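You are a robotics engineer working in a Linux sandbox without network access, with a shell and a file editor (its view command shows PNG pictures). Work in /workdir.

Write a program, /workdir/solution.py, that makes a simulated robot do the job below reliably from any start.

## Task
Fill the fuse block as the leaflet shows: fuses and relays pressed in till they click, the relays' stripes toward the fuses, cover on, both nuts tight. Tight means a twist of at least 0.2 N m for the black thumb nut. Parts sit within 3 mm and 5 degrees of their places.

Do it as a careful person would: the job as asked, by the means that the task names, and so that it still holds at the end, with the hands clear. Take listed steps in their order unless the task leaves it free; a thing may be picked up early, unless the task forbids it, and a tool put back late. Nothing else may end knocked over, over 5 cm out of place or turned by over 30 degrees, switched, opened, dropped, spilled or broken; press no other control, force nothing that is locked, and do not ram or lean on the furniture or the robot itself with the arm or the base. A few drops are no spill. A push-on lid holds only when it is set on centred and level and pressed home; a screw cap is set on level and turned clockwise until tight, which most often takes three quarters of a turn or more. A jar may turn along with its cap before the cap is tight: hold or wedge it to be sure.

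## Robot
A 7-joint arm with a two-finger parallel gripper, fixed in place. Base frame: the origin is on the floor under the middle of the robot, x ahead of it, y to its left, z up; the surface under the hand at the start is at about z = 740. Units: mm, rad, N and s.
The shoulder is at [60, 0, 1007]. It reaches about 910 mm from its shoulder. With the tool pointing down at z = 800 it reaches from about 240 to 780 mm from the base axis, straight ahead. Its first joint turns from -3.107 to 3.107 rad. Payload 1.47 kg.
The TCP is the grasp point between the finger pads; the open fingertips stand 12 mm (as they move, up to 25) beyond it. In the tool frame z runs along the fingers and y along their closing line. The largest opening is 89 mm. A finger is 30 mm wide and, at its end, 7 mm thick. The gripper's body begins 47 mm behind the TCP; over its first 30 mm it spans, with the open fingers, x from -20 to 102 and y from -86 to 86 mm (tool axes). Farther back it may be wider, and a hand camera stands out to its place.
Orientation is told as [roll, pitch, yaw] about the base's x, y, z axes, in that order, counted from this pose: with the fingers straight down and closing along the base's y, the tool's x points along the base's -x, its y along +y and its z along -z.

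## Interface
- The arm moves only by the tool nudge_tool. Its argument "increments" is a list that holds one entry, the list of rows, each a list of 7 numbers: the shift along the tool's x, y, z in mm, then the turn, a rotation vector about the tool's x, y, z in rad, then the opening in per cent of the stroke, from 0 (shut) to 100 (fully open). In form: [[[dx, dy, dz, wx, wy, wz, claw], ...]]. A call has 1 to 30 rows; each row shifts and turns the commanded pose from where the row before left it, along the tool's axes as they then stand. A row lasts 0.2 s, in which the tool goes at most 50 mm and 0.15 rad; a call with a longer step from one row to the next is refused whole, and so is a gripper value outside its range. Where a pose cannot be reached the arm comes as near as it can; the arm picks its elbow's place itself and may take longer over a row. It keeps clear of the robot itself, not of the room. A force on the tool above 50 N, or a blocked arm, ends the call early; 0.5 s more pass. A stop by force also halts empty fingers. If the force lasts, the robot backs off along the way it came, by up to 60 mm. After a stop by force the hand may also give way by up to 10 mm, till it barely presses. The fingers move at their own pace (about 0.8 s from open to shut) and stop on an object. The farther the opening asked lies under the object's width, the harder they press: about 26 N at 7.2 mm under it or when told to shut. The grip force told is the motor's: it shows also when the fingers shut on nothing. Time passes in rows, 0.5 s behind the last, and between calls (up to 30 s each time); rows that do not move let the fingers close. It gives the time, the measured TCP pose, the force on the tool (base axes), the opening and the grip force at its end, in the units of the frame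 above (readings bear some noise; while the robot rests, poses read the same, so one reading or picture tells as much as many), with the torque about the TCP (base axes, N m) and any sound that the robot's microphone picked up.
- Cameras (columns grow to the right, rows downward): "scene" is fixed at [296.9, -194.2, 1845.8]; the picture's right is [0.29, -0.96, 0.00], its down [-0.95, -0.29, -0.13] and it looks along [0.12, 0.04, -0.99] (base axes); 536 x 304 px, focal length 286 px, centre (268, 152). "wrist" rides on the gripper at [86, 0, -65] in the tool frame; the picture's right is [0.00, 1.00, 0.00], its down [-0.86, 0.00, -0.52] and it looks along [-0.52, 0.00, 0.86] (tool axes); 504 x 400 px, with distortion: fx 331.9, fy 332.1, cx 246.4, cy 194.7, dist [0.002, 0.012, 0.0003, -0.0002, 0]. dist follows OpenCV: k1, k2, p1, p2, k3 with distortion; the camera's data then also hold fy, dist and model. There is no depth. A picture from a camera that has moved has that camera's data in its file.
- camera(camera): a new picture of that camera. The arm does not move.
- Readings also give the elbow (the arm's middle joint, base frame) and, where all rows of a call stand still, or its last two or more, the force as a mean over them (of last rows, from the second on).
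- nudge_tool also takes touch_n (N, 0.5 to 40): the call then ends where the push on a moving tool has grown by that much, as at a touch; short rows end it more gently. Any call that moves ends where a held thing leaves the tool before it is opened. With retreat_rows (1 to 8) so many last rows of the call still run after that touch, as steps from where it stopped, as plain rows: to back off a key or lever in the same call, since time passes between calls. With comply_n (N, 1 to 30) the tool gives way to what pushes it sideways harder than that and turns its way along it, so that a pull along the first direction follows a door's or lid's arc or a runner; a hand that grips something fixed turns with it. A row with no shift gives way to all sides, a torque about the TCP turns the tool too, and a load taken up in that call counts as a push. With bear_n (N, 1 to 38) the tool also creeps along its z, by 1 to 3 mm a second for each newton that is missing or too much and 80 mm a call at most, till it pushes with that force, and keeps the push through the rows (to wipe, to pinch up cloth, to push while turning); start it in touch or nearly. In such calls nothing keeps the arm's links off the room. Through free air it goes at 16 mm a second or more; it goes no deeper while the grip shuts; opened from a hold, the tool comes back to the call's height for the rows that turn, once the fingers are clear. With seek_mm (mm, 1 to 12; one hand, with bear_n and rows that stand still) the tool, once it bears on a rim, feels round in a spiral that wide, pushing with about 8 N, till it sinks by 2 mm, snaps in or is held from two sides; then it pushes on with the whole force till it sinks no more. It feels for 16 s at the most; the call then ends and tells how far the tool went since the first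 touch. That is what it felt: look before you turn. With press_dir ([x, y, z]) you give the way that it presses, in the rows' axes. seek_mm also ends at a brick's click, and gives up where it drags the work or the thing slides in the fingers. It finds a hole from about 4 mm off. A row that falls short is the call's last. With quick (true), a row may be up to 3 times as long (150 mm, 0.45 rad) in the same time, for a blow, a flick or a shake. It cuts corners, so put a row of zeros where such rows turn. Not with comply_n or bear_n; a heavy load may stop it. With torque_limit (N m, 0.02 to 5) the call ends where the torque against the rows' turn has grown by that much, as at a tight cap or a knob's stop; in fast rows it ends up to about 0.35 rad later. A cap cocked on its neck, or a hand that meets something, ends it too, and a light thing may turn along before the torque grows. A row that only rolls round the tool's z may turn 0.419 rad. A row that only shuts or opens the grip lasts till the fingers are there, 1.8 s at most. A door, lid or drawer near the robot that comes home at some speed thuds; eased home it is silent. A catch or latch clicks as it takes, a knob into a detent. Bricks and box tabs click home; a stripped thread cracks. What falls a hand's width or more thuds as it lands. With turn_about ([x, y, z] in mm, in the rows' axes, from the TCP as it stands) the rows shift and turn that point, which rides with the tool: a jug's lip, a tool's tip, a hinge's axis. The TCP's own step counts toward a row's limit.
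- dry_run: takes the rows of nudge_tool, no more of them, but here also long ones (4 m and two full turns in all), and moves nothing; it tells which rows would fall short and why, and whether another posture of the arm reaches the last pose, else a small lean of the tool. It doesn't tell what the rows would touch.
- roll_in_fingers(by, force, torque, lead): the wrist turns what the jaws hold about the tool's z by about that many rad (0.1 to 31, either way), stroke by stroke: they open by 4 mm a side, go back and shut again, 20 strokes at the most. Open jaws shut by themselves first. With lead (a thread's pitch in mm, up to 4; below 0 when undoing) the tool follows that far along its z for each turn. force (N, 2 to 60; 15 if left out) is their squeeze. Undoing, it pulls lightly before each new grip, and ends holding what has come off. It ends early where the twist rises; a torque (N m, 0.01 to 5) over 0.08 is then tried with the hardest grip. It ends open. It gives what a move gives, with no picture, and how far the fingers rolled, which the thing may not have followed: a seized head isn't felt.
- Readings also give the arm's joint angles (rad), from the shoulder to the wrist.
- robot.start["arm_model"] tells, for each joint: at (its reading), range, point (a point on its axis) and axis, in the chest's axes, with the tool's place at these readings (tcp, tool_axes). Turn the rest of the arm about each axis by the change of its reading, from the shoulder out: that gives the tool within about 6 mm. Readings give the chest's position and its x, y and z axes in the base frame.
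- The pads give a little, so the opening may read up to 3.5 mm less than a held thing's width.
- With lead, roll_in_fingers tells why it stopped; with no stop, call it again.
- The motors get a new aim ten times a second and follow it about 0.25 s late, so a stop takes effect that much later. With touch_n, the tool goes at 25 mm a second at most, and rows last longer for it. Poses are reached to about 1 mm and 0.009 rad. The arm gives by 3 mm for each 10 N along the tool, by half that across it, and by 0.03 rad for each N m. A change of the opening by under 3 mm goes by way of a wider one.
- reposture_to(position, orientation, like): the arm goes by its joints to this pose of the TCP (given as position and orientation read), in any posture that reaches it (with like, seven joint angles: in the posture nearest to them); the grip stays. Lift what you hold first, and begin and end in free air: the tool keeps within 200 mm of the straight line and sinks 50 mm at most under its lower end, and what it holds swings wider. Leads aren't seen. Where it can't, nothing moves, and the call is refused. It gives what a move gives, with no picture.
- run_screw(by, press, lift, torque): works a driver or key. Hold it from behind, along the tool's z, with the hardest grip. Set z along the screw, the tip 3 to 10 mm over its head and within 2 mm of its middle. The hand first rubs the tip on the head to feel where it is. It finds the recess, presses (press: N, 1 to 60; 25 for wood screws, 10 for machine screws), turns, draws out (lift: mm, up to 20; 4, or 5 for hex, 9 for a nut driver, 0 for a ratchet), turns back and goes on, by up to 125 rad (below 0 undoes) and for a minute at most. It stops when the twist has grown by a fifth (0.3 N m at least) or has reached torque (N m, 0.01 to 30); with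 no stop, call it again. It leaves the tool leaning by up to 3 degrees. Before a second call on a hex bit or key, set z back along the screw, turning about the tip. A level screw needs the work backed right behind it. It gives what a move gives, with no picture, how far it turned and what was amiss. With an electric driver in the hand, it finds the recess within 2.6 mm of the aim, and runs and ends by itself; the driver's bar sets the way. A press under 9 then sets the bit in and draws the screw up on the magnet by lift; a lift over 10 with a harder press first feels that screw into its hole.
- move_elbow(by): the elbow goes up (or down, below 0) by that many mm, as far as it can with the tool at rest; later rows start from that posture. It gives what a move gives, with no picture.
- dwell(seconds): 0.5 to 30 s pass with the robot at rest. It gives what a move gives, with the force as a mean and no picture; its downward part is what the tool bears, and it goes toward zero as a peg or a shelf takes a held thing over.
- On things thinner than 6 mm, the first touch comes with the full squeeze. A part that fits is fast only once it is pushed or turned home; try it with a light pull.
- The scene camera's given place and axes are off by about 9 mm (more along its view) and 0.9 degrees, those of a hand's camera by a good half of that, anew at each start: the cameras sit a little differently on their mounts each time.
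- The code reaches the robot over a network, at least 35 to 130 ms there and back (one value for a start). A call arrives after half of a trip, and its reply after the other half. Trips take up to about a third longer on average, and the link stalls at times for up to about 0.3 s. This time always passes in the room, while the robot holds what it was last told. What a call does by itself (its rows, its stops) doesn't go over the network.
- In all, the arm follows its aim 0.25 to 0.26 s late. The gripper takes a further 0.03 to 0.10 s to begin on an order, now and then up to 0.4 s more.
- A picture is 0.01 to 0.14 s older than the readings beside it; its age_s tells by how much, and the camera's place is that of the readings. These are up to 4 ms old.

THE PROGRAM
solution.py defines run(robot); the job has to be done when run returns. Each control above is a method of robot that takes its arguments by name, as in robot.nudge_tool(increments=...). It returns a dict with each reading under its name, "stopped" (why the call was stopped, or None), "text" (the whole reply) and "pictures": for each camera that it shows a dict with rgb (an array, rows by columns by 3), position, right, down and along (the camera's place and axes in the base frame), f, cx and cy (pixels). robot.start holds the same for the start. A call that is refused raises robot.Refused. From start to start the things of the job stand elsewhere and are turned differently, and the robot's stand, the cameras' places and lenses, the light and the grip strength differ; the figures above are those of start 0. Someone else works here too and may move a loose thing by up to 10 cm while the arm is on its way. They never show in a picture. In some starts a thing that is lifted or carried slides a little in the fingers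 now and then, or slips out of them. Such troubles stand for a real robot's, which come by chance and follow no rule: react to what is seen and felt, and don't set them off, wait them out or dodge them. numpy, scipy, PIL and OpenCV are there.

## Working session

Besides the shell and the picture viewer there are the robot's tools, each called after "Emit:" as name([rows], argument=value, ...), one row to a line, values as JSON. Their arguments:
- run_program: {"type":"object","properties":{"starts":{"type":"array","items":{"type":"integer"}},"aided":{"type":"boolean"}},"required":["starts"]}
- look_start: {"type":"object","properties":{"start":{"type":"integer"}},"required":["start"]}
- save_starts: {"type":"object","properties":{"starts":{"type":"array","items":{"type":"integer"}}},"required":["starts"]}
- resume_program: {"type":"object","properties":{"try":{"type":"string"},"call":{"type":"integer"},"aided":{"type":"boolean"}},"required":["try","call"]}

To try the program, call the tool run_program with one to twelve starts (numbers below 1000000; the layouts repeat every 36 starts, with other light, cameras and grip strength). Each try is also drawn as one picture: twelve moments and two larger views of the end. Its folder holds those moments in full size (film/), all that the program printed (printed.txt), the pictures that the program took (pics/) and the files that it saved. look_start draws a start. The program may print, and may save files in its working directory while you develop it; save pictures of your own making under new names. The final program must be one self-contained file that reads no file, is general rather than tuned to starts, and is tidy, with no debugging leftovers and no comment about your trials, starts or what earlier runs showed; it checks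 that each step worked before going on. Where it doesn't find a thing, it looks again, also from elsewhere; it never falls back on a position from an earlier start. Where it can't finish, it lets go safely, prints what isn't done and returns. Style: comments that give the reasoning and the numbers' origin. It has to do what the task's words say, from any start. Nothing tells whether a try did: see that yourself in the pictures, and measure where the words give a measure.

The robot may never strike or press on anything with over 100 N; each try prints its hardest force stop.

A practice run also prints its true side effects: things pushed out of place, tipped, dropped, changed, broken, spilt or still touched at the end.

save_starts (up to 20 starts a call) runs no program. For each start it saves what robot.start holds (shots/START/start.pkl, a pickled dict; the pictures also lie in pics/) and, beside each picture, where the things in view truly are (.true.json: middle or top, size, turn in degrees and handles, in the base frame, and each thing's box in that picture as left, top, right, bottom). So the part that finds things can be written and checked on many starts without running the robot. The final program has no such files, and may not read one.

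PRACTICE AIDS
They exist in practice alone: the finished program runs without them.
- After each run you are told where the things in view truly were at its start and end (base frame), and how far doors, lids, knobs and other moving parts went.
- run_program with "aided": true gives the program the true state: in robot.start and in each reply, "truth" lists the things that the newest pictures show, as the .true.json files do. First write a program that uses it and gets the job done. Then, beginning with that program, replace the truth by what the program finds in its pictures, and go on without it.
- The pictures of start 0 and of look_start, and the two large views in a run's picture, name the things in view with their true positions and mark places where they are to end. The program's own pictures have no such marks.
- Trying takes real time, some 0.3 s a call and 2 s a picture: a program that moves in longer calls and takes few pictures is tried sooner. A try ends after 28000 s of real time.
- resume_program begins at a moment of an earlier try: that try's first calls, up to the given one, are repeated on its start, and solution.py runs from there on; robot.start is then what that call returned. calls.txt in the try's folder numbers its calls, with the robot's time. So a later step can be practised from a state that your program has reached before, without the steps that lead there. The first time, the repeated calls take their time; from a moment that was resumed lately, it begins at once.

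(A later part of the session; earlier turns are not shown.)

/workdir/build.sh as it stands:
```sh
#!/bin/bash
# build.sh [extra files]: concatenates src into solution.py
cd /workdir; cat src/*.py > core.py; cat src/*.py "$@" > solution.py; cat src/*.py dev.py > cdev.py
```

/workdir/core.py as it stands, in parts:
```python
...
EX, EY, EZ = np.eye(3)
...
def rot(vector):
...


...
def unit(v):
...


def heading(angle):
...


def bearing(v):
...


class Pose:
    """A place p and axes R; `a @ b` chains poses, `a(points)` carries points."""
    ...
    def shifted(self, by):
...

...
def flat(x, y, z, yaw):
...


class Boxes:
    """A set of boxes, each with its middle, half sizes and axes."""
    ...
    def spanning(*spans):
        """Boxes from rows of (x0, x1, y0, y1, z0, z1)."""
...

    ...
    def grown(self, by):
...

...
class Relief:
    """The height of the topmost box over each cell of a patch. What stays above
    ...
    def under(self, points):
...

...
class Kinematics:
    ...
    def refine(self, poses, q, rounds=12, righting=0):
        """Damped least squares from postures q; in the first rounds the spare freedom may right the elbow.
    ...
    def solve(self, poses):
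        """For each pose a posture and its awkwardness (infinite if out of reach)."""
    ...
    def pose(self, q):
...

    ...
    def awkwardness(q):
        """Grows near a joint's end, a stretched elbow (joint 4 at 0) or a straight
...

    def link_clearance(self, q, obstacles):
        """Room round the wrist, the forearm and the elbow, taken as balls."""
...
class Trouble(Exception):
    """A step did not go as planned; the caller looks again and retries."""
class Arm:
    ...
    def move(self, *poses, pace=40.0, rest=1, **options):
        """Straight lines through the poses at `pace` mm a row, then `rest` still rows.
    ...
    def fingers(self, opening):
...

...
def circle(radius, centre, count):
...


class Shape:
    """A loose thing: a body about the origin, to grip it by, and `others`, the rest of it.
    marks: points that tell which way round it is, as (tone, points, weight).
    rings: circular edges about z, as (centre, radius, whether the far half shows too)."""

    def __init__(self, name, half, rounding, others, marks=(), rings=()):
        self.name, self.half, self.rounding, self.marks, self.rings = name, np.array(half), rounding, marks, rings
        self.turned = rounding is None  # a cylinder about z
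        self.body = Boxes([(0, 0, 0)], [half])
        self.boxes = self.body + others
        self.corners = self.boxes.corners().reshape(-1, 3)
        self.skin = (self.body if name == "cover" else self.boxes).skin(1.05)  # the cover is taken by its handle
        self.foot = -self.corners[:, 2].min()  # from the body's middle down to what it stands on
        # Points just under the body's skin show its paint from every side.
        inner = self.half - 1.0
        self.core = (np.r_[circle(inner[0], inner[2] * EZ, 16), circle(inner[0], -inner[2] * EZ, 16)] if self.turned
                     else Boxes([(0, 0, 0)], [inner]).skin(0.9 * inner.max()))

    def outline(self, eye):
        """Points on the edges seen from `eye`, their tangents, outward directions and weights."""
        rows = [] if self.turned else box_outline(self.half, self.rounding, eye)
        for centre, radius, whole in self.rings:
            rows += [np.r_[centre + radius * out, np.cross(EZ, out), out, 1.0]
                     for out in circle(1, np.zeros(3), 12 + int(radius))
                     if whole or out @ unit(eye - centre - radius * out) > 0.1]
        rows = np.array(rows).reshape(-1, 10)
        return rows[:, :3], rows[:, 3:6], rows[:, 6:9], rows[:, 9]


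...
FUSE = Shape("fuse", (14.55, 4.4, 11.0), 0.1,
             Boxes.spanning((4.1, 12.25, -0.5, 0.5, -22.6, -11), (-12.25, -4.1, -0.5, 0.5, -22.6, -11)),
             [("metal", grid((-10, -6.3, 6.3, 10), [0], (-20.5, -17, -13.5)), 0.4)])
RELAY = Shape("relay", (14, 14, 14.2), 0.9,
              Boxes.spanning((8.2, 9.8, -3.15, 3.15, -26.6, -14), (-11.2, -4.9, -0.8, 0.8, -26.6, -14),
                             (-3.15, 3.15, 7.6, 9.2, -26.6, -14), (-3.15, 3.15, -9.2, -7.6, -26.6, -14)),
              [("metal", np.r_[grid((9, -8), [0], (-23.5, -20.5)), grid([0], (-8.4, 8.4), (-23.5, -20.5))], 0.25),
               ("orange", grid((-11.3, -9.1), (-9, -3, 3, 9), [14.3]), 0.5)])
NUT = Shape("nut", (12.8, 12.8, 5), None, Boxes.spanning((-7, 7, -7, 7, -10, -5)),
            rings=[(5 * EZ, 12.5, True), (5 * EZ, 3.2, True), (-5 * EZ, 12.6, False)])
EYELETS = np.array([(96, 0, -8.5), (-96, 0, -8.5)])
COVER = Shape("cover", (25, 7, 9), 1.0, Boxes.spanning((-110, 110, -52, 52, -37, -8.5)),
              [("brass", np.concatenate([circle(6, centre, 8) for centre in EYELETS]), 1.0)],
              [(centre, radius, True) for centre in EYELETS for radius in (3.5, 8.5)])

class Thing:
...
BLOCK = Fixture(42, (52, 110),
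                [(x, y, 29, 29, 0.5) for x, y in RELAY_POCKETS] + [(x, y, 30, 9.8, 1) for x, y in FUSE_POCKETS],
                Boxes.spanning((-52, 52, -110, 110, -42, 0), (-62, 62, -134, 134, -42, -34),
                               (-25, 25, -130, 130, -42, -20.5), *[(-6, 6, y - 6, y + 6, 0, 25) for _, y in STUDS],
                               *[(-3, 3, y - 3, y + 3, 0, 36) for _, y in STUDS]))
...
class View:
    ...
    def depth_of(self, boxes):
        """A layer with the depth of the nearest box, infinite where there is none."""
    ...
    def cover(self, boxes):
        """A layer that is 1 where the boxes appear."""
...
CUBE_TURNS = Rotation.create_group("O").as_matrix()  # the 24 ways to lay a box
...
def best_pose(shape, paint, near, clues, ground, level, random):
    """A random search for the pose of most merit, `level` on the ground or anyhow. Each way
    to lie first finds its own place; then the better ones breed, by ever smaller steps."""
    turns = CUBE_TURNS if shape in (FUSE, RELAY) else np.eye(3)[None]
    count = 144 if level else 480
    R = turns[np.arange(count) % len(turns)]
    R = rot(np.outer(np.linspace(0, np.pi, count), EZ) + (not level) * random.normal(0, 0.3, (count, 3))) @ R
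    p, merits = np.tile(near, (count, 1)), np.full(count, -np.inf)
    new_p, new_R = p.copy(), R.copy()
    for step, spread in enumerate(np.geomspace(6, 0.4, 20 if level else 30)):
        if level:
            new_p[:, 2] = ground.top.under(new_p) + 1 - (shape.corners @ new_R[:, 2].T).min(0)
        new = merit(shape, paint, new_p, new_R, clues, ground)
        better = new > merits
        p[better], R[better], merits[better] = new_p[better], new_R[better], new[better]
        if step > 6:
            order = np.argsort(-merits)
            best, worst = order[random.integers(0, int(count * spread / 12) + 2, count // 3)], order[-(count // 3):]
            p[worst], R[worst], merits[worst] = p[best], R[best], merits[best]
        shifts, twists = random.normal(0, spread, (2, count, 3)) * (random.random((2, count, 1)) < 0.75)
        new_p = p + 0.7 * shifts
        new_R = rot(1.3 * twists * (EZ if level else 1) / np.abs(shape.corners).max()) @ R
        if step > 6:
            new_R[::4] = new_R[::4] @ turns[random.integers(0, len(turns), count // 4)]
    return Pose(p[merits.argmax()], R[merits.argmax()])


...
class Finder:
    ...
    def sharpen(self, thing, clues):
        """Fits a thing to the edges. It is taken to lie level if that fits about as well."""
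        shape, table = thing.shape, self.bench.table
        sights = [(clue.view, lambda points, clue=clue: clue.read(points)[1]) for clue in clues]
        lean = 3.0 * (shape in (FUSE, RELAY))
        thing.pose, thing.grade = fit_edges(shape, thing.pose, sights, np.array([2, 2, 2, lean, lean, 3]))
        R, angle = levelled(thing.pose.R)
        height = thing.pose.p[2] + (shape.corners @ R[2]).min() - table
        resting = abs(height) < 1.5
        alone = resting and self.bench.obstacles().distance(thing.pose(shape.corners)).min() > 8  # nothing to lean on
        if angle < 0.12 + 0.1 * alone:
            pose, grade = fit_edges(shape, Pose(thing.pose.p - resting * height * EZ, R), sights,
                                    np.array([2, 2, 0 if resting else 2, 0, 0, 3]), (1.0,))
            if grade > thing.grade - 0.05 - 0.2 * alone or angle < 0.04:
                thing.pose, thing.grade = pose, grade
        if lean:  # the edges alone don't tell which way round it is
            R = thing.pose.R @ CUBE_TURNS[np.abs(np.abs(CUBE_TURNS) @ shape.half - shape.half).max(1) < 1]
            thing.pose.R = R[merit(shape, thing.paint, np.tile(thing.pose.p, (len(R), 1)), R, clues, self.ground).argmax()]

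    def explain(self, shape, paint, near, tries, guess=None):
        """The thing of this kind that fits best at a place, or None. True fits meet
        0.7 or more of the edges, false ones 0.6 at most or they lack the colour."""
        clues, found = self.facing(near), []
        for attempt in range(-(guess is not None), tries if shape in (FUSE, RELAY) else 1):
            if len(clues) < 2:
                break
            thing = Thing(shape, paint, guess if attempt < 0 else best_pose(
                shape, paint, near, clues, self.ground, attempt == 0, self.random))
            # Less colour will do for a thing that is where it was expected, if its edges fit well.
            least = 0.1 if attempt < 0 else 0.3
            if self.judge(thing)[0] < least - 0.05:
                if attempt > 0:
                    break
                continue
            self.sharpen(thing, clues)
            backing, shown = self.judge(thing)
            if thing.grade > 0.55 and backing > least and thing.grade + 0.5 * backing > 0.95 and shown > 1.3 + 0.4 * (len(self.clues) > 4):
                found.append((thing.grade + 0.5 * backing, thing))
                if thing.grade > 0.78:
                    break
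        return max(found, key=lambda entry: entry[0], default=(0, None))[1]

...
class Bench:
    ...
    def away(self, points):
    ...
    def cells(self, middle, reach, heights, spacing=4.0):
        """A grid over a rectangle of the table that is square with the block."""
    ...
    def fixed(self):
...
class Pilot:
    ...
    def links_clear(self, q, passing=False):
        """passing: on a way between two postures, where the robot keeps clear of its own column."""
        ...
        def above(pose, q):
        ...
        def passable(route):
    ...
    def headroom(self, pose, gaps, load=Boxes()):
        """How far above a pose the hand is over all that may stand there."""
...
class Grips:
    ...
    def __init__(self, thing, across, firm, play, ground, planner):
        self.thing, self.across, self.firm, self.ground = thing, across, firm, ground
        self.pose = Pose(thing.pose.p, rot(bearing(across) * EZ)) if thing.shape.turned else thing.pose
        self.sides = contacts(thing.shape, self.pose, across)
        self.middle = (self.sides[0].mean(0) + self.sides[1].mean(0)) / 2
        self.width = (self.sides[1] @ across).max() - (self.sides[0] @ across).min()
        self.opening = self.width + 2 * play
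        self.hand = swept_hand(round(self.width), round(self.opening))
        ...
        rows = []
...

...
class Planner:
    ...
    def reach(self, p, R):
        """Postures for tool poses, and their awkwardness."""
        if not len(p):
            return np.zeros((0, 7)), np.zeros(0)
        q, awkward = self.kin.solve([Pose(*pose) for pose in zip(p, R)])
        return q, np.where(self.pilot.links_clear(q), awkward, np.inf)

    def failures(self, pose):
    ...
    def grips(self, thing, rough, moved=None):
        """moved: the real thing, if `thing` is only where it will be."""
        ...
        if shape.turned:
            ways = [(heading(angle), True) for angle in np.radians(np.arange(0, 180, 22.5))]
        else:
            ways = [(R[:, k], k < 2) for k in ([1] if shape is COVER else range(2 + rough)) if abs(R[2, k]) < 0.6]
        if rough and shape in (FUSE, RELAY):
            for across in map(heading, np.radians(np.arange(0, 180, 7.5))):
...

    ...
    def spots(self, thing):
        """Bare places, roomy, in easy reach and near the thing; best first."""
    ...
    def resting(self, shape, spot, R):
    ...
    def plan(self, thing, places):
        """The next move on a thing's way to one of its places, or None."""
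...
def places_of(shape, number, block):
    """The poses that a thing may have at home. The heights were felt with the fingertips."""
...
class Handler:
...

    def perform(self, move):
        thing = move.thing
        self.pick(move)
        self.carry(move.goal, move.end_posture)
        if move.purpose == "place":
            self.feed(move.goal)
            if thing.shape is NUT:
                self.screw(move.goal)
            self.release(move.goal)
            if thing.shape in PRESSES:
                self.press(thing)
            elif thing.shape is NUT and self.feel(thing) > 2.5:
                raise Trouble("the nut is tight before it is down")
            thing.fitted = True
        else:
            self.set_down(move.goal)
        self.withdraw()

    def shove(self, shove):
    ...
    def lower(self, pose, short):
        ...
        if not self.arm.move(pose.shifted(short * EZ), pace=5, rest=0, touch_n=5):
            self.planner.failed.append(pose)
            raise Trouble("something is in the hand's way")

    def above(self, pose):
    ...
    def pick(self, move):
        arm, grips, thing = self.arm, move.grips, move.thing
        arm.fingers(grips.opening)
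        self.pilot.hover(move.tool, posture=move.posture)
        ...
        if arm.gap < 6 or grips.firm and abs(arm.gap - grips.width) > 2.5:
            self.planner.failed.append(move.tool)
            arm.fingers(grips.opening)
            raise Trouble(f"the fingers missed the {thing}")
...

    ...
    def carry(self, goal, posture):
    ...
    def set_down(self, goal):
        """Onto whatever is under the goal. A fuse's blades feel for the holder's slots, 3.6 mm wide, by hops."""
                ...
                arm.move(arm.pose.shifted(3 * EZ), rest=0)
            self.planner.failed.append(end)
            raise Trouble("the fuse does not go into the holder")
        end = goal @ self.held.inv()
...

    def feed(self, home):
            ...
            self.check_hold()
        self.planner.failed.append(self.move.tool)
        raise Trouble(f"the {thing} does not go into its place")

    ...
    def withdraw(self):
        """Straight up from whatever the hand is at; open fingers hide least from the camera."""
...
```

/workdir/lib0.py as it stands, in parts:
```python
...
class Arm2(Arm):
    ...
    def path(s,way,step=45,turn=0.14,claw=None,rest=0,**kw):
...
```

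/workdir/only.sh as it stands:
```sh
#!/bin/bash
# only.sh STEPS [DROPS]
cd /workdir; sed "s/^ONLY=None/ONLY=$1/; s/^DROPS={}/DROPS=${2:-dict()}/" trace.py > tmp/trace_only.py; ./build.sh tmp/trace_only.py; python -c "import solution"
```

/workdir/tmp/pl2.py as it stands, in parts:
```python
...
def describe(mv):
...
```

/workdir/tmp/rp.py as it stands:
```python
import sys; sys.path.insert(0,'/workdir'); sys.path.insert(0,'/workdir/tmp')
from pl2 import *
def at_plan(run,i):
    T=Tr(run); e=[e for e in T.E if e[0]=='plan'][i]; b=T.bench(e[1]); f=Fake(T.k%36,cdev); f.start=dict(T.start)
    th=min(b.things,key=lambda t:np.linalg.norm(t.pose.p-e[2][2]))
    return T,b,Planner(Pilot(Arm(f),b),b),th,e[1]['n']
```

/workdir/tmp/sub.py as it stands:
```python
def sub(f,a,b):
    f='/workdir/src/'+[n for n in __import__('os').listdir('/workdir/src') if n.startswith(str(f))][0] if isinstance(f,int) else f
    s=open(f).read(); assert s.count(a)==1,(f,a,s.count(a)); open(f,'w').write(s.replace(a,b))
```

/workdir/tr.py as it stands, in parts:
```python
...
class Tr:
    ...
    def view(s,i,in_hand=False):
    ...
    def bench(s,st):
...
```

```bash
cd /workdir && python - <<'E'
import sys; sys.path.insert(0,'tmp')
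from sub import sub
sub(60,'''    def links_clear(self, q, passing=False):
        """passing: on a way between two postures, where the robot keeps clear of its own column."""
        floor = Boxes.spanning((-2000, 2000, -2000, 2000, 0, self.bench.table))
        return self.kin.link_clearance(q, self.bench.obstacles()[int(passing):] + floor) > 5
''','''    def links_clear(self, q, column=True):
        floor = Boxes.spanning((-2000, 2000, -2000, 2000, 0, self.bench.table))
        return self.kin.link_clearance(q, self.bench.obstacles()[0 if column else 1:] + floor) > 5
''')
sub(60,"        def passable(route):","        def passable(route, column):")
sub(60,"and self.links_clear(q, True).all()","and self.links_clear(q, column).all()")
sub(60,'''        for up, down, route in routes:
            if passable(route):
''','''        # If no route leaves room round the robot's own column, the robot is left to see to that.
        for column, (up, down, route) in itertools.product((True, False), routes):
            if passable(route, column):
''')
# things on top of fitted ones
sub(52,'''        self.set_aside(bench.furniture[:2].grown(3))  # the leaflet shows pictures of the parts

    def set_aside(self, boxes):
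        self.open &= self.view.cover(boxes) == 0
''','''        self.open &= view.cover(bench.furniture[:2].grown(3)) == 0  # the leaflet shows pictures of the parts

    def set_aside(self, thing):
        """Leaves out the pixels that a known thing accounts for. Another may have fallen onto a fitted one."""
        boxes = thing.boxes.grown(0.7)
        own = self.view.cover(boxes) > 0
        if thing.fitted:
            self.depth = np.minimum(self.depth, self.view.depth_of(boxes))
            own &= self.odds[thing.paint][self.bins] > -0.5
        self.open &= ~own
''')
sub(54,"clue.set_aside(thing.boxes.grown(0.7))","clue.set_aside(thing)")
sub(54,"cells = bench.cells(middle, reach, (5, 14, 25, 37, 50))","cells = bench.cells(middle, reach, (5, 14, 25, 37, 50, 64, 78))")
sub(54,"maximum_filter(score, (7, 7, 9))","maximum_filter(score, (7, 7, 13))")
sub(75,'''            pose, bench = arm.pose @ self.held, self.bench
            ground = Relief(bench.fixed(), bench.table, pose.p, 10, 5).under(pose.p)
''','''            pose, bench = arm.pose @ self.held, self.bench
            ground = Relief(bench.solid(), bench.table, pose.p, 10, 5).under(pose.p)
''')
sub(60,'''    def obstacles(self, without=None):''','''    def solid(self):
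        return sum((thing.boxes for thing in self.things if thing.fitted), self.fixed())

    def obstacles(self, without=None):''')
sub(54,'''        solid = sum((thing.boxes for thing in bench.things if thing.fitted), bench.fixed())
''','''        solid = bench.solid()
''')
E
./build.sh; python tmp/y.py | tail -2; time python tmp/det.py "[0,2,4,7,14,15,16,26,30,34,35]"
```

```text
-1 [-0.37  0.85 -0.41  2.77 -0.03 -1.43  0.35] [ 20.  20.  19.  17.   5. -16.  -3.] [0. 0. 0. 0. 0. 0. 0.] ok
1 [-1.25  0.85  0.42  2.77  0.04 -1.43 -0.35] [ 19.  19.  18.  17.   5. -16.  -3.] [0. 0. 0. 0. 0. 0. 0.] ok
0 missing [] 13.2
2 missing [] 10.5
4 missing [] 11.8   green fuse    e[-0.9 -0.3  0.8] tilt 90/90 [1.28 5.71 0.69]
7 missing [] 14.0   orange fuse   e[-0.3  0.9  0.4] tilt 0/1 [0.55 4.62 0.79]   black nut     e[0.4 2.1 0.9] tilt 0/0 [0.44 3.   0.84]
14 missing [] 13.8   white relay   e[-0.2  1.1  0.1] tilt 90/90 [0.91 6.62 0.58]
15 missing [] 12.0
16 missing [] 10.8
26 missing [] 10.3
30 missing [] 8.8   black nut     e[-0.7 -1.2  1. ] tilt 0/0 [0.37 2.81 0.86]
34 missing [] 16.9
35 missing [] 11.5   black nut     e[ 0.9 -0.2  0.9] tilt 0/0 [0.36 2.   0.95]
real	2m27.113s
user	2m28.380s
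sys	0m1.079s
```

```bash
cd /workdir && cat tmp/ms.py tr.py; ls runs | tail -22
```

```text
import sys; sys.path.insert(0,'/workdir')
from tr import *
def measures(T):
    ev=[e for e in T.E if e[0]=='measure']
    for e in ev:
        n=e[1]['n']; m=n
        while m<len(T.P) and T.P[m][0]=='measure' and not any(f[1]['n']==m and m>n for f in ev): m+=1
        yield n,m,e
def replay(T,n,m,e):
    b=T.bench(e[1]); sh,paint,p,R=e[2]; th=min(b.things,key=lambda t:np.linalg.norm(t.pose.p-p))
    return b,th,[T.view(i) for i in range(n,m)]
if __name__=='__main__':
    T=Tr(sys.argv[1]); ims=[]
    for n,m,e in measures(T):
        if n in eval(sys.argv[2]):
            b,th,vs=replay(T,n,m,e); F=Finder(vs,b); print(n,m,th,'judge',F.judge(th))
            t=Thing(*th.kind,th.pose); F.sharpen(t,F.facing(t.pose.p)); print('  sharpened',t.pose.p-th.pose.p,t.pose.R[2],t.grade,F.judge(t))
            ims+=[label(draw(v,t.shape,t.pose,230,70),n+i) for i,v in enumerate(vs)]
    sheet(ims,min(len(ims),6))
# reading traces
import os, pickle, numpy as np, cv2
from cdev import *
SH={s.name:s for s in (FUSE,RELAY,NUT,COVER)}
class Tr:
    def __init__(s,run):
        s.P,s.E=pickle.load(open(f'/workdir/runs/{run}/trace.pkl','rb')); s.k=int(run.split('start')[1].split('_')[0]); s.mount=Pose(*s.E[-1][1]['mount'])
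        f=f'/workdir/runs/{run}/start.pkl'; s.start=pickle.load(open(f if os.path.exists(f) else f'/workdir/shots/{s.k%36}/start.pkl','rb'))
    def view(s,i,in_hand=False):
        tag,p,R,gap,P,_=s.P[i]; P=dict(P); P['rgb']=cv2.imdecode(P['rgb'],1); T=Pose(p,R)
        return View(P,T.inv() if in_hand else Pose(),T,gap,s.mount)
    def bench(s,st):
        b=Bench(Kinematics(s.start).shoulder)
        b.table=st['table']; b.mount=Pose(*st['mount']); b.fixtures={BLOCK:Pose(*st['fix'][0]),HOLDER:Pose(*st['fix'][1])}
        b.furniture=Boxes(*st['fur']); b.palette=Palette(100/st['gain']); b.bare=[e for e in s.E if e[0]=='survey'][0][2]
        for sh,paint,p,R,f in st['things']:
            t=Thing(SH[sh],paint,Pose(p,R)); t.fitted=f; b.things.append(t)
        return b
    def sights(s): return [e for e in s.E if e[0]=='sight']
def sheet(ims,cols,out='/workdir/tmp/a.png'):
    ims=list(ims)+[np.zeros_like(ims[0])]*(-len(ims)%cols)
    cv2.imwrite(out,np.vstack([np.hstack(ims[i:i+cols]) for i in range(0,len(ims),cols)]))
def label(im,t): cv2.putText(im,str(t),(3,14),0,.5,(255,255,255),2); cv2.putText(im,str(t),(3,14),0,.5,(0,0,0),1); return im
018_start7
019_start0
020_start0
021_start37
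021_start39
021_start41
021_start42
021_start44
021_start45
021_start46
021_start47
021_start48
021_start49
021_start53
021_start54
022_start39
023_start16
023_start48
024_start14
024_start37
025_start14
025_start37
```

```bash
cd /workdir && ./only.sh None
```

```text
(no output)
```

Emit:
run_program(starts=[55,56], aided=true)

```text
start 55: the program ran to its end; ended at 401 s after 328 calls; force stops 0; side effects: none; picture: runs/026_start55/film.png
truly, at the start (base frame, mm): clear cover middle [370.0, 422.0, 763.0], turned 86.0 degrees; black relay middle [505.0, -138.0, 754.0], turned -169.0 degrees; blue relay middle [729.0, -84.0, 760.0], turned 30.0 degrees; black relay middle [388.0, 138.0, 760.0], turned -167.0 degrees; white relay middle [752.0, 237.0, 760.0], turned 0.0 degrees; green blade fuse middle [504.0, 30.0, 744.0], turned 172.0 degrees; yellow blade fuse middle [729.0, 125.0, 744.0], turned 96.0 degrees; red blade fuse middle [479.0, 228.0, 744.0], turned 59.0 degrees; orange blade fuse middle [612.0, -153.0, 744.0], turned 46.0 degrees; blue blade fuse middle [406.0, -40.0, 744.0], turned -145.0 degrees; yellow blade fuse middle [747.0, 6.0, 744.0], turned -153.0 degrees; orange blade fuse middle [691.0, -58.0, 744.0], turned 21.0 degrees; green blade fuse middle [498.0, 330.0, 744.0], turned -34.0 degrees; black thumb nut middle [600.0, 483.0, 747.0], turned 131.0 degrees; black thumb nut middle [482.0, 453.0, 747.0], turned -1.0 degrees
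truly, at the end (base frame, mm): clear cover middle [370.0, 422.0, 763.0], turned 86.0 degrees; black relay middle [647.0, 259.0, 782.0], turned -90.0 degrees; blue relay middle [647.0, 301.0, 782.0], turned -90.0 degrees; black relay middle [647.0, 343.0, 782.0], turned -90.0 degrees; white relay middle [752.0, 237.0, 760.0], turned 0.0 degrees; green blade fuse middle [504.0, 30.0, 744.0], turned 172.0 degrees; yellow blade fuse middle [729.0, 125.0, 744.0], turned 96.0 degrees; red blade fuse middle [479.0, 228.0, 744.0], turned 59.0 degrees; orange blade fuse middle [612.0, -153.0, 744.0], turned 46.0 degrees; blue blade fuse middle [406.0, -40.0, 744.0], turned -145.0 degrees; yellow blade fuse middle [747.0, 6.0, 744.0], turned -153.0 degrees; orange blade fuse middle [691.0, -58.0, 744.0], turned 21.0 degrees; green blade fuse middle [498.0, 330.0, 744.0], turned -34.0 degrees; black thumb nut middle [482.0, 453.0, 747.0], turned -1.0 degrees
relay K4: no free way there
relay K4: no free way there
relay K4: no free way there
relay K4: no free way there
relay K4: no free way there
relay K4: no free way there
relay K4: no free way there
relay K4: no free way there
relay K4: no free way there
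relay K4: no free way there
Stopped: relay K4 could not be fitted.
Not done: relay K4, fuse F1, fuse F2, fuse F3, fuse F4, fuse F5, fuse F6, fuse F7, fuse F8, the cover, the first nut, the second nut

start 56: the program ran to its end; ended at 1863 s after 1113 calls; force stops 0; side effects: none; picture: runs/026_start56/film.png
truly, at the start (base frame, mm): clear cover middle [499.0, 589.0, 763.0], turned 118.0 degrees; black relay middle [651.0, 124.0, 760.0], turned -66.0 degrees; blue relay middle [359.0, 190.0, 760.0], turned -139.0 degrees; black relay middle [413.0, 138.0, 760.0], turned -169.0 degrees; white relay middle [419.0, 229.0, 760.0], turned 141.0 degrees; green blade fuse middle [664.0, 232.0, 744.0], turned 176.0 degrees; yellow blade fuse middle [395.0, 288.0, 744.0], turned -79.0 degrees; red blade fuse middle [556.0, -175.0, 744.0], turned -71.0 degrees; orange blade fuse middle [382.0, -82.0, 744.0], turned 116.0 degrees; blue blade fuse middle [717.0, -191.0, 744.0], turned -94.0 degrees; yellow blade fuse middle [758.0, -96.0, 744.0], turned 39.0 degrees; orange blade fuse middle [425.0, -155.0, 744.0], turned -126.0 degrees; green blade fuse middle [452.0, 112.0, 744.0], turned 40.0 degrees; black thumb nut middle [666.0, 305.0, 747.0], turned -147.0 degrees; black thumb nut middle [464.0, 348.0, 747.0], turned -38.0 degrees
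truly, at the end (base frame, mm): clear cover middle [570.0, 229.0, 805.0], turned -90.0 degrees; black relay middle [597.0, 209.0, 782.0], turned -90.0 degrees; blue relay middle [597.0, 251.0, 782.0], turned -90.0 degrees; black relay middle [597.0, 293.0, 782.0], turned -90.0 degrees; white relay middle [597.0, 167.0, 782.0], turned -90.0 degrees; green blade fuse middle [543.0, 300.0, 779.0], turned 90.0 degrees; yellow blade fuse middle [544.0, 280.0, 778.0], turned 90.0 degrees; red blade fuse middle [544.0, 260.0, 778.0], turned 90.0 degrees; orange blade fuse middle [544.0, 240.0, 778.0], turned -90.0 degrees; blue blade fuse middle [544.0, 220.0, 779.0], turned 90.0 degrees; yellow blade fuse middle [544.0, 200.0, 778.0], turned 90.0 degrees; orange blade fuse middle [544.0, 180.0, 778.0], turned -90.0 degrees; green blade fuse middle [544.0, 160.0, 778.0], turned -90.0 degrees; black thumb nut middle [570.0, 326.0, 817.0], turned 73.0 degrees; black thumb nut middle [570.0, 134.0, 817.0], turned -90.0 degrees
the cover: it slipped out of the fingers
All parts clicked, the cover is on and both nuts are tight.
```

```bash
cd /workdir; cut -c1-170 runs/026_start55/trace.txt | grep -v "touch3.*free" | sed -n '1,3p;/K4/,$p' | head -30; cut -c1-170 runs/026_start56/trace.txt | grep -v "touch3.*free" | sed -n '/== the cover/,$p'; grep -c . runs/026_start56/trace.txt; grep -E "SLID|TROUBLE|CUT|LOST|heard|survey|search" runs/026_start56/trace.txt | cut -c1-170
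```

```text
  78 survey 
  78 == relay K1 t=101
  86  measure #24+2 black relay [386.7 137.9 767.2] d [ 0.1 -0.2  0. ] zax 1.00 g0.84 
 187 == relay K4 t=301
 191  measure #44+2 white relay [751.  237.1 767.2] d [0.2 0.1 0. ] zax 1.00 g0.90 
 191  plan place w28 0>0 A460 c1.9 [645.6 216.6 788.7]
 192   TROUBLE no free way there
 192   recover gap 34.8 [729.2 200.9 856.1]
 196  measure #46+2 white relay [750.9 237.  767.2] d [-0.1 -0.1  0. ] zax 1.00 g0.92 
 196  plan place w28 0>0 A460 c1.9 [645.6 216.6 788.7]
 196   TROUBLE no free way there
 196   recover gap 35.4 [734.4 272.4 857.1]
 200  measure #48+2 white relay [751.  237.1 767.2] d [0.1 0.1 0. ] zax 1.00 g0.90 
 200  plan place w28 0>0 A460 c1.9 [645.6 216.6 788.7]
 201   TROUBLE no free way there
 201   recover gap 34.4 [728.7 201.1 856.3]
 206  measure #50+2 white relay [751.  237.2 767.2] d [0. 0. 0.] zax 1.00 g0.90 
 206  plan place w28 0>0 A460 c1.9 [645.6 216.6 788.7]
 207   TROUBLE no free way there
 207   recover gap 35.0 [734.2 272.9 857.5]
 211  measure #52+2 white relay [751.1 237.2 767.2] d [ 0. -0.  0.] zax 1.00 g0.89 
 211  plan place w28 0>0 A460 c1.9 [645.6 216.6 788.7]
 212   TROUBLE no free way there
 212   recover gap 35.3 [729.  201.3 856. ]
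 216  measure #54+2 white relay [751.  237.1 767.2] d [-0.1 -0.   0. ] zax 1.00 g0.92 
 217  plan place w28 0>0 A460 c1.9 [645.6 216.6 788.7]
 217   TROUBLE no free way there
 217   recover gap 35.2 [734.7 273.  857.4]
 222  measure #56+2 white relay [751.  237.1 767.2] d [ 0. -0.  0.] zax 1.00 g0.92 
 223  plan place w28 0>0 A460 c1.9 [645.6 216.6 788.7]
 742 == the cover t=1329
 746  measure #145+2 grey cover [499.6 588.9 777.5] d [0.2 0.  0. ] zax 1.00 g0.86 
 747  plan table w14 -12>-12 A413 c0.4 [349.2 464.5 777.5]
 752   pick #148 hover 1.16/1.00 e [ 0.4  0.6 -0.1] gap 14.2 true-held [-0.5 -0.6 -0.1] tilt 0
 757   hold #149  true-held [ 1.3 -0.6 -0.8] tilt 0
 759     touch2 [0.4 1.3 0. ]   
 764  measure #150+2 grey cover [349.7 465.8 777.5] d [0.4 1.3 0. ] zax 1.00 g0.80 
 765  plan place w14 0>0 A435 c0.3 [571.  230.2 819.5]
 770   pick #153 hover 0.84/1.00 e [-0.4  0.3 -0.5] gap 13.7 true-held [ 0.6 -0.4 -0.2] tilt 0
 771   TROUBLE it slipped out of the fingers
 771   recover gap 0.0 [371.7 452.4 873.6]
 776  measure #154+2 grey cover [356.5 463.1 777.5] d [-15.3  10.7  29. ] zax 1.00 g0.80 
 777  plan place w14 0>0 A435 c0.3 [571.  230.2 819.5]
 782   pick #157 hover 1.14/1.00 e [ 0.4 -0.9 -0.3] gap 14.0 true-held [ 0.5 -0.2 -0.2] tilt 0
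 785   hold #158  true-held [ 0.3  0.6 -0.4] tilt 0
 787     touch4 [0.1 0.7 9.2]   
 800     seek [-0.8 -0.4 -0.8] free  
 802 == the first nut t=1439
 807  measure #159+2 black nut [667.  305.1 750.5] d [ 0.  -0.1  0. ] zax 1.00 g0.83 
 807  plan place w26 0>0 A220 c0.7 [571.1 326.2 820.5]
 815   pick #162 hover 0.81/1.00 e [ 0.  -0.   0.3] gap 26.1 true-held [ 0.8  0.5 -0.6] tilt 0
 820   hold #163  true-held [ 1.9 -0.4 -1.3] tilt 0
 823     touch4 [-1.1 -0.3  6.1]   
 827     seek [-1.8 -0.9  5.4]    it sank and bears again, or is held from t
 846     roll 12.008 None [2.4 3.7 3.8] 
 867     roll 12.008 None [2.6 3.9 2.2] 
 895     roll 12.008 None [ 2.5  4.1 -0.3] 
 907     roll 1.902 the twist at the wrist rose to the torque asked for [ 2.1  3.7 -0.2] 
 909     touch3 [ 1.3 -0.  -0.1]   
 910 == the second nut t=1652
 914  measure #164+2 black nut [465.  348.8 750.5] d [-0.   0.1  0. ] zax 1.00 g0.80 
 915  plan place w26 0>0 A286 c0.3 [570.9 134.2 820.5]
 920   pick #167 hover 0.81/1.00 e [-0.2  0.4 -0.7] gap 26.0 true-held [-0.  -0.8 -0.6] tilt 0
 924   hold #168  true-held [-0.3 -0.9 -0.4] tilt 0
 927     touch4 [-0.3 -0.4  6.3]   
 931     seek [-1.2 -0.6  6. ]    it sank and bears again, or is held from t
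 948     roll 12.008 None [-1.2 -0.2  2. ] 
 968     roll 12.008 None [-1.4 -0.6  0.2] 
 994     roll 12.008 None [-1.9 -0.1 -0.6] 
1005     roll 1.92 the twist at the wrist rose to the torque asked for [-1.3 -0.1 -0.5] 
1007     touch3 [0.6 0.1 0.2]   
1008   recover gap 88.6 [571.7 134.8 862.9]
1011 end t=1863 pics 170
236
  79 survey 
  91  measure #23+3 black relay LOST [652.1 124.7 767.1] {'black relay': -1}
 101 search [652.1 124.7 767.1] 
 115   hold #34 SLID [0.  0.  5.7] true-held [-0.2  1.1 -1.4] tilt 1
 182   hold #44 SLID [0.  0.1 5.3] true-held [-1.4 -0.9 -2.2] tilt 2
 583   hold #114 SLID [0.  0.  1.7] true-held [ 1.6 -1.1  0.7] tilt 90
 771   TROUBLE it slipped out of the fingers
```

```bash
cd /workdir && cat > tmp/y.py <<'E'
from rp import *
T,b,P,th,n=at_plan('026_start55',4); mv=P.plan(th,places_of(RELAY,3,b.fixtures[BLOCK])); print(th,describe(mv),mv.posture,mv.end_posture, b.away(mv.tool.p))
a=P.pilot.arm; kin=a.kin
print('headroom',P.pilot.headroom(mv.tool,[35]))
qs,miss=kin.refine([mv.tool.shifted(h*EZ) for h in range(0,130,10)],[mv.posture]*13); print(miss.round(1),qs[:,3].round(2))
print(kin.low,kin.high)
E
python tmp/y.py
```

```text
white relay place(w28 0>0 A460 c1.9) [ 0.33  1.36  0.    0.4  -0.    1.39 -2.81] [ 0.36  0.7   0.    1.51 -0.    0.93 -1.21] 724.878296907242
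headroom 33.047424
[ 0.5  0.9  1.3  1.9  2.8  4.1  5.7  7.1  9.7 13.4 18.3 35.5 53.9] [0.4  0.4  0.4  0.4  0.45 0.48 0.51 0.56 0.54 0.47 0.44 0.44 0.47]
[-3.05 -2.02 -3.05 -0.05 -3.05 -1.66 -3.05] [3.05 2.06 3.05 3.16 3.05 3.11 3.05]
```

View /workdir/runs/026_start55/film.png

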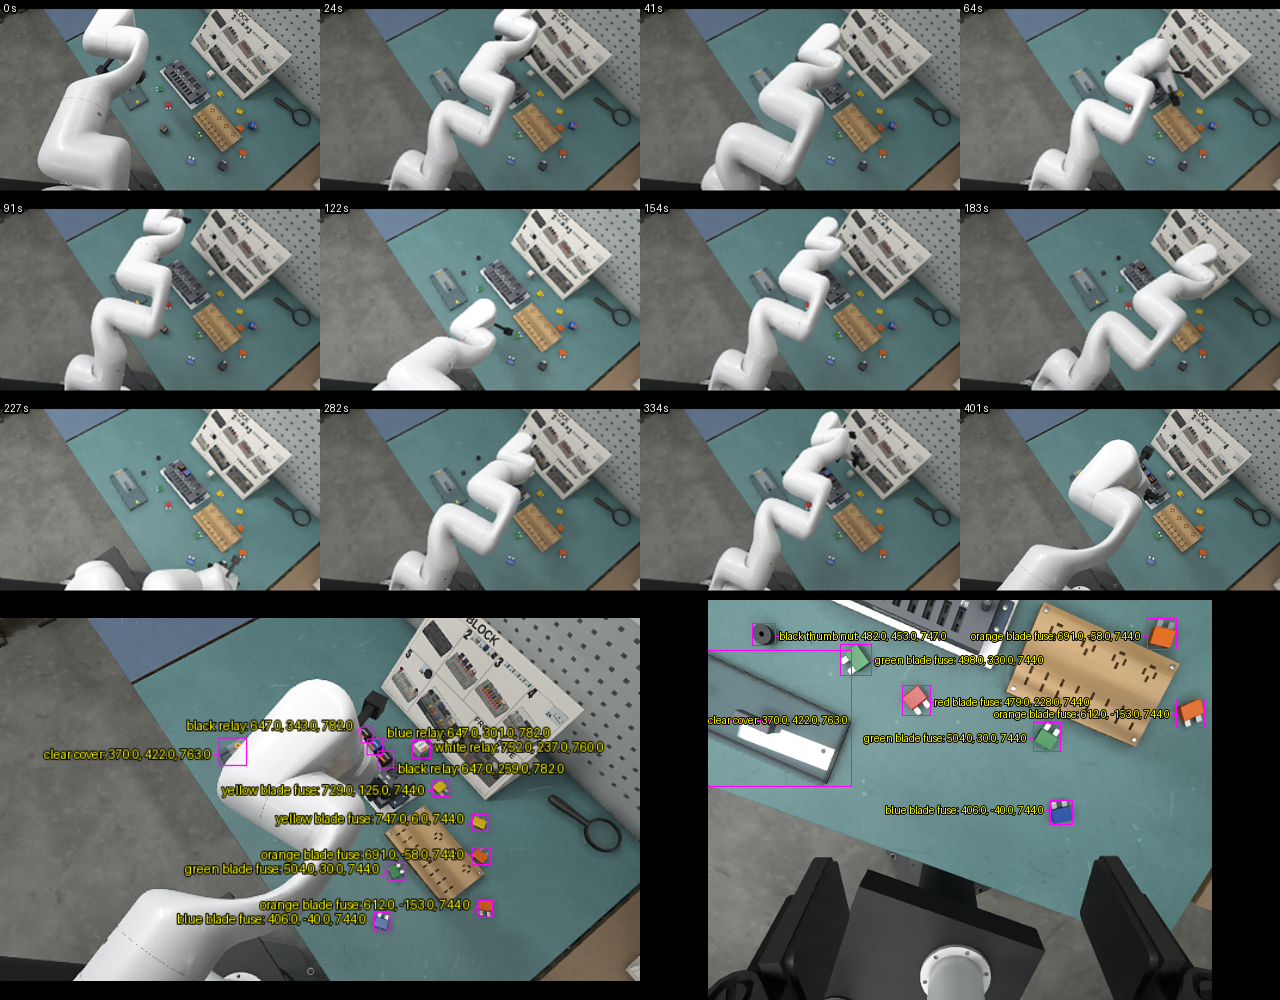

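```bash
cd /workdir && python - <<'E'
import sys; sys.path.insert(0,'tmp')
from sub import sub
sub(70,'''        """Postures for tool poses, and their awkwardness."""
        if not len(p):
            return np.zeros((0, 7)), np.zeros(0)
        q, awkward = self.kin.solve([Pose(*pose) for pose in zip(p, R)])
        return q, np.where(self.pilot.links_clear(q), awkward, np.inf)
''','''        """Postures for tool poses, and their awkwardness. The arm must also reach them from above."""
        if not len(p):
            return np.zeros((0, 7)), np.zeros(0)
        q, awkward = self.kin.solve([Pose(*pose) for pose in zip(p, R)])
        _, miss = self.kin.refine([Pose(*pose) for pose in zip(p + self.pilot.LIFTS[3] * EZ, R)], q)
        return q, np.where(self.pilot.links_clear(q) & (miss < 0.7), awkward, np.inf)
''')
sub(75,'''    def perform(self, move):
        thing = move.thing
        self.pick(move)
        self.carry(move.goal, move.end_posture)
''','''    def perform(self, move):
        try:
            self.pick(move)
            self.deliver(move)
        except Trouble:
            self.planner.failed += [move.tool, move.end] if self.move else [move.tool]
            raise
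        self.withdraw()

    def deliver(self, move):
        thing = move.thing
        self.carry(move.goal, move.end_posture)
''')
sub(75,'''            self.set_down(move.goal)
        self.withdraw()
''','''            self.set_down(move.goal)
''')
sub(75,'''            self.planner.failed.append(pose)
            raise Trouble("something is''','''            raise Trouble("something is''')
sub(75,'''                self.planner.failed.append(pose)
''','')
sub(75,'''            self.planner.failed.append(move.tool)
            arm.fingers(grips.opening)''','''            arm.fingers(grips.opening)''')
sub(75,'''            self.planner.failed.append(end)
''','')
sub(75,'''        self.planner.failed.append(self.move.tool)
''','')
# nuts and the cover may lie anyhow after a fall
sub(30,'''    rings: circular edges about z, as (centre, radius, whether the far half shows too)."""''',
'''    rings: circular edges about z, as (centre, radius, 1 or -1 for the way it faces, whether it is an outer rim)."""''')
sub(30,'''        for centre, radius, whole in self.rings:
            rows += [np.r_[centre + radius * out, np.cross(EZ, out), out, 1.0]
                     for out in circle(1, np.zeros(3), 12 + int(radius))
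                     if whole or out @ unit(eye - centre - radius * out) > 0.1]
''','''        for centre, radius, face, rim in self.rings:
            rows += [np.r_[centre + radius * out, np.cross(EZ, out), out, 1.0]
                     for out in circle(1, np.zeros(3), 12 + int(radius))
                     if face * (eye - centre)[2] > 0 or rim and out @ unit(eye - centre - radius * out) > 0.1]
''')
sub(30,'''rings=[(5 * EZ, 12.5, True), (5 * EZ, 3.2, True), (-5 * EZ, 12.6, False)])''',
'''rings=[(5 * EZ, 12.5, 1, True), (5 * EZ, 3.2, 1, False), (-5 * EZ, 12.6, -1, True),
                   (-10 * EZ, 7, -1, False), (-10 * EZ, 3.2, -1, False)])''')
sub(30,"[(centre, radius, True) for centre in EYELETS","[(centre, radius, 1, False) for centre in EYELETS")
sub(54,"    turns = CUBE_TURNS if shape in (FUSE, RELAY) else np.eye(3)[None]\n","    turns = np.eye(3)[None] if shape is COVER or shape is NUT and level else CUBE_TURNS\n")
sub(54,"        lean = 3.0 * (shape in (FUSE, RELAY))\n","        lean = 3.0 * (shape in (FUSE, RELAY) or thing.pose.R[2, 2] < 0.999)\n")
sub(54,"        if lean:  # the edges","        if shape is not COVER:  # the edges")
sub(54,"range(-(guess is not None), tries if shape in (FUSE, RELAY) else 1):","range(-(guess is not None), tries):")
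sub(70,'''        self.pose = Pose(thing.pose.p, rot(bearing(across) * EZ)) if thing.shape.turned else thing.pose
''','''        self.pose = thing.pose @ flat(0, 0, 0, bearing(across @ thing.pose.R)) if thing.shape.turned else thing.pose
''')
sub(70,'''            ways = [(heading(angle), True) for angle in np.radians(np.arange(0, 180, 22.5))]
        else:
            ways = [(R[:, k], k < 2) for k in ([1] if shape is COVER else range(2 + rough)) if abs(R[2, k]) < 0.6]
''','''            ways = [(R @ heading(angle + bearing(R[2])), True) for angle in np.radians(np.arange(0, 180, 22.5))]
        else:
            ways = [(R[:, k], k < 2) for k in ([1] if shape is COVER else range(2 + rough))]
        ways = [(across, firm) for across, firm in ways if abs(across[2]) < 0.6]
''')
E
./build.sh; cat > tmp/y.py <<'E'
from rp import *
T,b,P,th,n=at_plan('026_start55',4); mv=P.plan(th,places_of(RELAY,3,b.fixtures[BLOCK])); print(th,describe(mv),mv.posture,mv.end_posture, b.away(mv.tool.p))
spot=next(P.spots(th)); b.things.remove(th)
for R in (rot(np.pi*EX),rot(np.pi/2*EX),rot(np.pi/2*EY),rot(.7*EY),np.eye(3)):
    nut=Thing(NUT,'black',P.resting(NUT,spot,R)); b.things.append(nut); out=[]
    for k in range(5):
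        mv=P.plan(nut,places_of(NUT,0,b.fixtures[BLOCK])); out.append(describe(mv)+str(mv.held.p.round()) if mv else None)
        if not mv or isinstance(mv,Shove) or mv.purpose=='place': break
        nut.pose=mv.goal
    print(out); b.things.remove(nut)
E
python tmp/y.py; time python tmp/det.py "[0,2,7,14,30,35]"
```

```text
white relay place(w28 0>0 A220 c2.2) [ 0.34  1.16  0.    0.77 -0.    1.22 -2.81] [ 0.38  0.72  0.    1.48 -0.    0.94 -1.19] 713.5228560020095
['table(w26 52>-38 A77 c1.3)[-8.  0. 27.]', 'table(w26 52>-38 A136 c1.0)[ 0. -0. 25.]', 'place(w26 0>0 A286 c0.2)[-0.  0. 18.]']
['table(w26 -38>52 A142 c1.3)[-4. -0. 24.]', 'place(w26 0>0 A286 c0.2)[-0.  0. 18.]']
['table(w26 -38>52 A142 c1.2)[-4. -0. 24.]', 'place(w26 0>0 A286 c0.2)[-0.  0. 18.]']
['place(w26 -40>0 A234 c0.3)[ 2. -0. 21.]']
['place(w26 0>0 A286 c0.2)[-0.  0. 18.]']
0 missing [] 14.1
2 missing [] 11.6
7 missing [] 15.8   orange fuse   e[-0.3  0.9  0.4] tilt 0/1 [0.55 4.62 0.79]   black nut     e[0.4 2.1 0.9] tilt 0/0 [0.44 3.   0.84]
14 missing [] 16.8   white relay   e[-0.2  1.1  0.1] tilt 90/90 [0.91 6.62 0.58]
30 missing [] 9.8   black nut     e[-0.7 -1.2  1. ] tilt 0/0 [0.37 2.81 0.86]
35 missing [] 12.0   black nut     e[ 0.9 -0.2  0.9] tilt 0/0 [0.36 2.   0.95]
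real	1m28.514s
user	1m28.947s
sys	0m0.763s
```

```bash
cd /workdir && ./only.sh None "{('K2','place'):[.85],('F2','slot'):[.95],('F3','place'):[.9],('F5','place'):[1.0],('cover','place'):[.9],('nut','place'):[.85]}"
```

```text
(no output)
```

Emit:
run_program(starts=[57], aided=true)

```text
start 57: the program ran to its end; ended at 1861 s after 1410 calls; force stops 0; side effects: none; picture: runs/027_start57/film.png
truly, at the start (base frame, mm): clear cover middle [648.0, 378.0, 763.0], turned 96.0 degrees; black relay middle [703.0, -337.0, 760.0], turned 19.0 degrees; blue relay middle [681.0, -125.0, 760.0], turned -72.0 degrees; black relay middle [459.0, -1.0, 760.0], turned 86.0 degrees; white relay middle [379.0, -12.0, 760.0], turned 138.0 degrees; green blade fuse middle [671.0, -195.0, 744.0], turned -39.0 degrees; yellow blade fuse middle [664.0, -20.0, 744.0], turned -149.0 degrees; red blade fuse middle [378.0, -287.0, 744.0], turned -123.0 degrees; orange blade fuse middle [630.0, -117.0, 748.0], turned 90.0 degrees; blue blade fuse middle [350.0, -202.0, 744.0], turned -124.0 degrees; yellow blade fuse middle [654.0, -261.0, 744.0], turned -83.0 degrees; orange blade fuse middle [416.0, -165.0, 744.0], turned -77.0 degrees; green blade fuse middle [398.0, 144.0, 744.0], turned 138.0 degrees; black thumb nut middle [316.0, 40.0, 747.0], turned -52.0 degrees; black thumb nut middle [342.0, 240.0, 747.0], turned 2.0 degrees
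truly, at the end (base frame, mm): clear cover middle [569.0, 67.0, 818.0], turned 84.0 degrees; black relay middle [597.0, 9.0, 782.0], turned -90.0 degrees; blue relay middle [597.0, 51.0, 782.0], turned -90.0 degrees; black relay middle [597.0, 93.0, 782.0], turned -90.0 degrees; white relay middle [597.0, -33.0, 782.0], turned -90.0 degrees; green blade fuse middle [544.0, -40.0, 778.0], turned 90.0 degrees; yellow blade fuse middle [543.0, 0.0, 778.0], turned 90.0 degrees; red blade fuse middle [544.0, 60.0, 778.0], turned -90.0 degrees; orange blade fuse middle [544.0, 40.0, 778.0], turned -90.0 degrees; blue blade fuse middle [543.0, 20.0, 778.0], turned -90.0 degrees; yellow blade fuse middle [544.0, 80.0, 778.0], turned 90.0 degrees; orange blade fuse middle [544.0, -20.0, 778.0], turned 90.0 degrees; green blade fuse middle [543.0, 100.0, 779.0], turned 90.0 degrees; black thumb nut middle [316.0, 40.0, 747.0], turned -52.0 degrees; black thumb nut middle [342.0, 240.0, 747.0], turned 2.0 degrees
relay K2: dropped
fuse F2: dropped
fuse F3: dropped
fuse F5: dropped
fuse F5: the blue fuse is no longer where it was
the cover: dropped
Stopped: the cover could not be fitted.
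Not done: the cover, the first nut, the second nut
```

```bash
cd /workdir; cut -c1-150 runs/027_start57/trace.txt | grep -E -A7 "DROPPED" | grep -v -E "TROUBLE dropped|recover|pick #|hold #"; tail -12 runs/027_start57/trace.txt | cut -c1-150; grep -E "SLID|TROUBLE|CUT|heard|shove|rough" runs/027_start57/trace.txt | cut -c1-170
```

```text
 140   DROPPED at [569.  -16.6 842.7]
 145     touch5 [ 0.7  0.9 14.3]   
 145   TROUBLE something is in the hand's way
 145     touch3 [ 0.7  0.4 14.3]   
 150  measure #37+2 blue relay [ 416.4 -395.4  767.2] d [-0.1 -0.6 18.6] zax 1.00 g0.92 {'black nut': -2}
 151  plan place w28 0>0 A560 c0.4 [596.6  50.  788.7]
--
 313   DROPPED at [ 519.  -319.1  834.3]
 317  measure #71+2 yellow fuse [ 661.5 -264.9  745. ] d [6.8 1.9 0. ] zax -0.00 g0.86 {'black nut': -1}
 319  plan table w34 rough 0>0 A36 c1.8 [ 415.1 -394.4  745. ]
 323     touch3 [ 0.1 -0.1 -1.2]   
 331     touch2 [-0.1 -0.7  0.5]   
--
 409   DROPPED at [541.7  23.  843.8]
 414  measure #93+2 red fuse [541.3  39.  787.6] d [-0.4 16.  -3. ] zax -0.00 g0.91 {'black nut': -1}
 415  plan slot w29 52>-38 A64 c1.5 [ 520.3 -301.5  770.2]
 421     touch3 [-0.9 -0.8 -1.6] free  
--
 547   DROPPED at [546.3  18.4 847.4]
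 552  measure #122+2 blue fuse [544.2  28.5 795.1] d [ 2.2 10.   4.6] zax 0.82 g0.88 {'black nut': -1}
 553  plan slot w29 -47>-12 A131 c0.9 [ 520.5 -325.5  770.2]
 557   TROUBLE the blue fuse is no longer where it was
 561  measure #125+2 blue fuse [544.1  28.3 794.3] d [-0.1 -0.2 -0.9] zax 0.82 g0.87 {'black nut': -1}
--
 865   DROPPED at [577.5  62.8 888.4]
 874  measure #180+2 grey cover LOST [577.5  63.3 790.6] {'grey cover': -1, 'black nut': -1}
 886 search [577.5  63.3 790.6] {'grey cover': -1, 'black nut': -1}
 913 survey {'grey cover': -1}
 941 survey {'grey cover': -1}
 965 survey {'grey cover': -1}
 865   recover gap 0.0 [577.5  62.8 888.4]
 874  measure #180+2 grey cover LOST [577.5  63.3 790.6] {'grey cover': -1, 'black nut': -1}
 886 search [577.5  63.3 790.6] {'grey cover': -1, 'black nut': -1}
 913 survey {'grey cover': -1}
 941 survey {'grey cover': -1}
 965 survey {'grey cover': -1}
 997 survey {'grey cover': -1}
1023 survey {'grey cover': -1}
1047 survey {'grey cover': -1}
1047   TROUBLE the cover could not be fitted
1047   recover gap 88.7 [ 630.2 -388.2  985.4]
1051 end t=1860 pics 247
 119   hold #32 SLID [0.  0.2 9. ] true-held [ 0.4 -1.5 -3.9] tilt 2
 140   TROUBLE dropped
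 145   TROUBLE something is in the hand's way
 313   TROUBLE dropped
 319  plan table w34 rough 0>0 A36 c1.8 [ 415.1 -394.4  745. ]
 348   hold #78 SLID [0.  0.1 3.7] true-held [-1.1 -0.7 -0.4] tilt 2
 392   hold #88 SLID [0.  0.1 2.9] true-held [1.3 0.3 1.6] tilt 3
 409   TROUBLE dropped
 547   TROUBLE dropped
 557   TROUBLE the blue fuse is no longer where it was
 591   hold #134 SLID [0.  0.1 3.8] true-held [ 0.7 -1.3  0.3] tilt 0
 675   hold #149 SLID [0.  0.1 4.3] true-held [ 0.6 -0.9 -0.1] tilt 0
 865   TROUBLE dropped
1047   TROUBLE the cover could not be fitted
```

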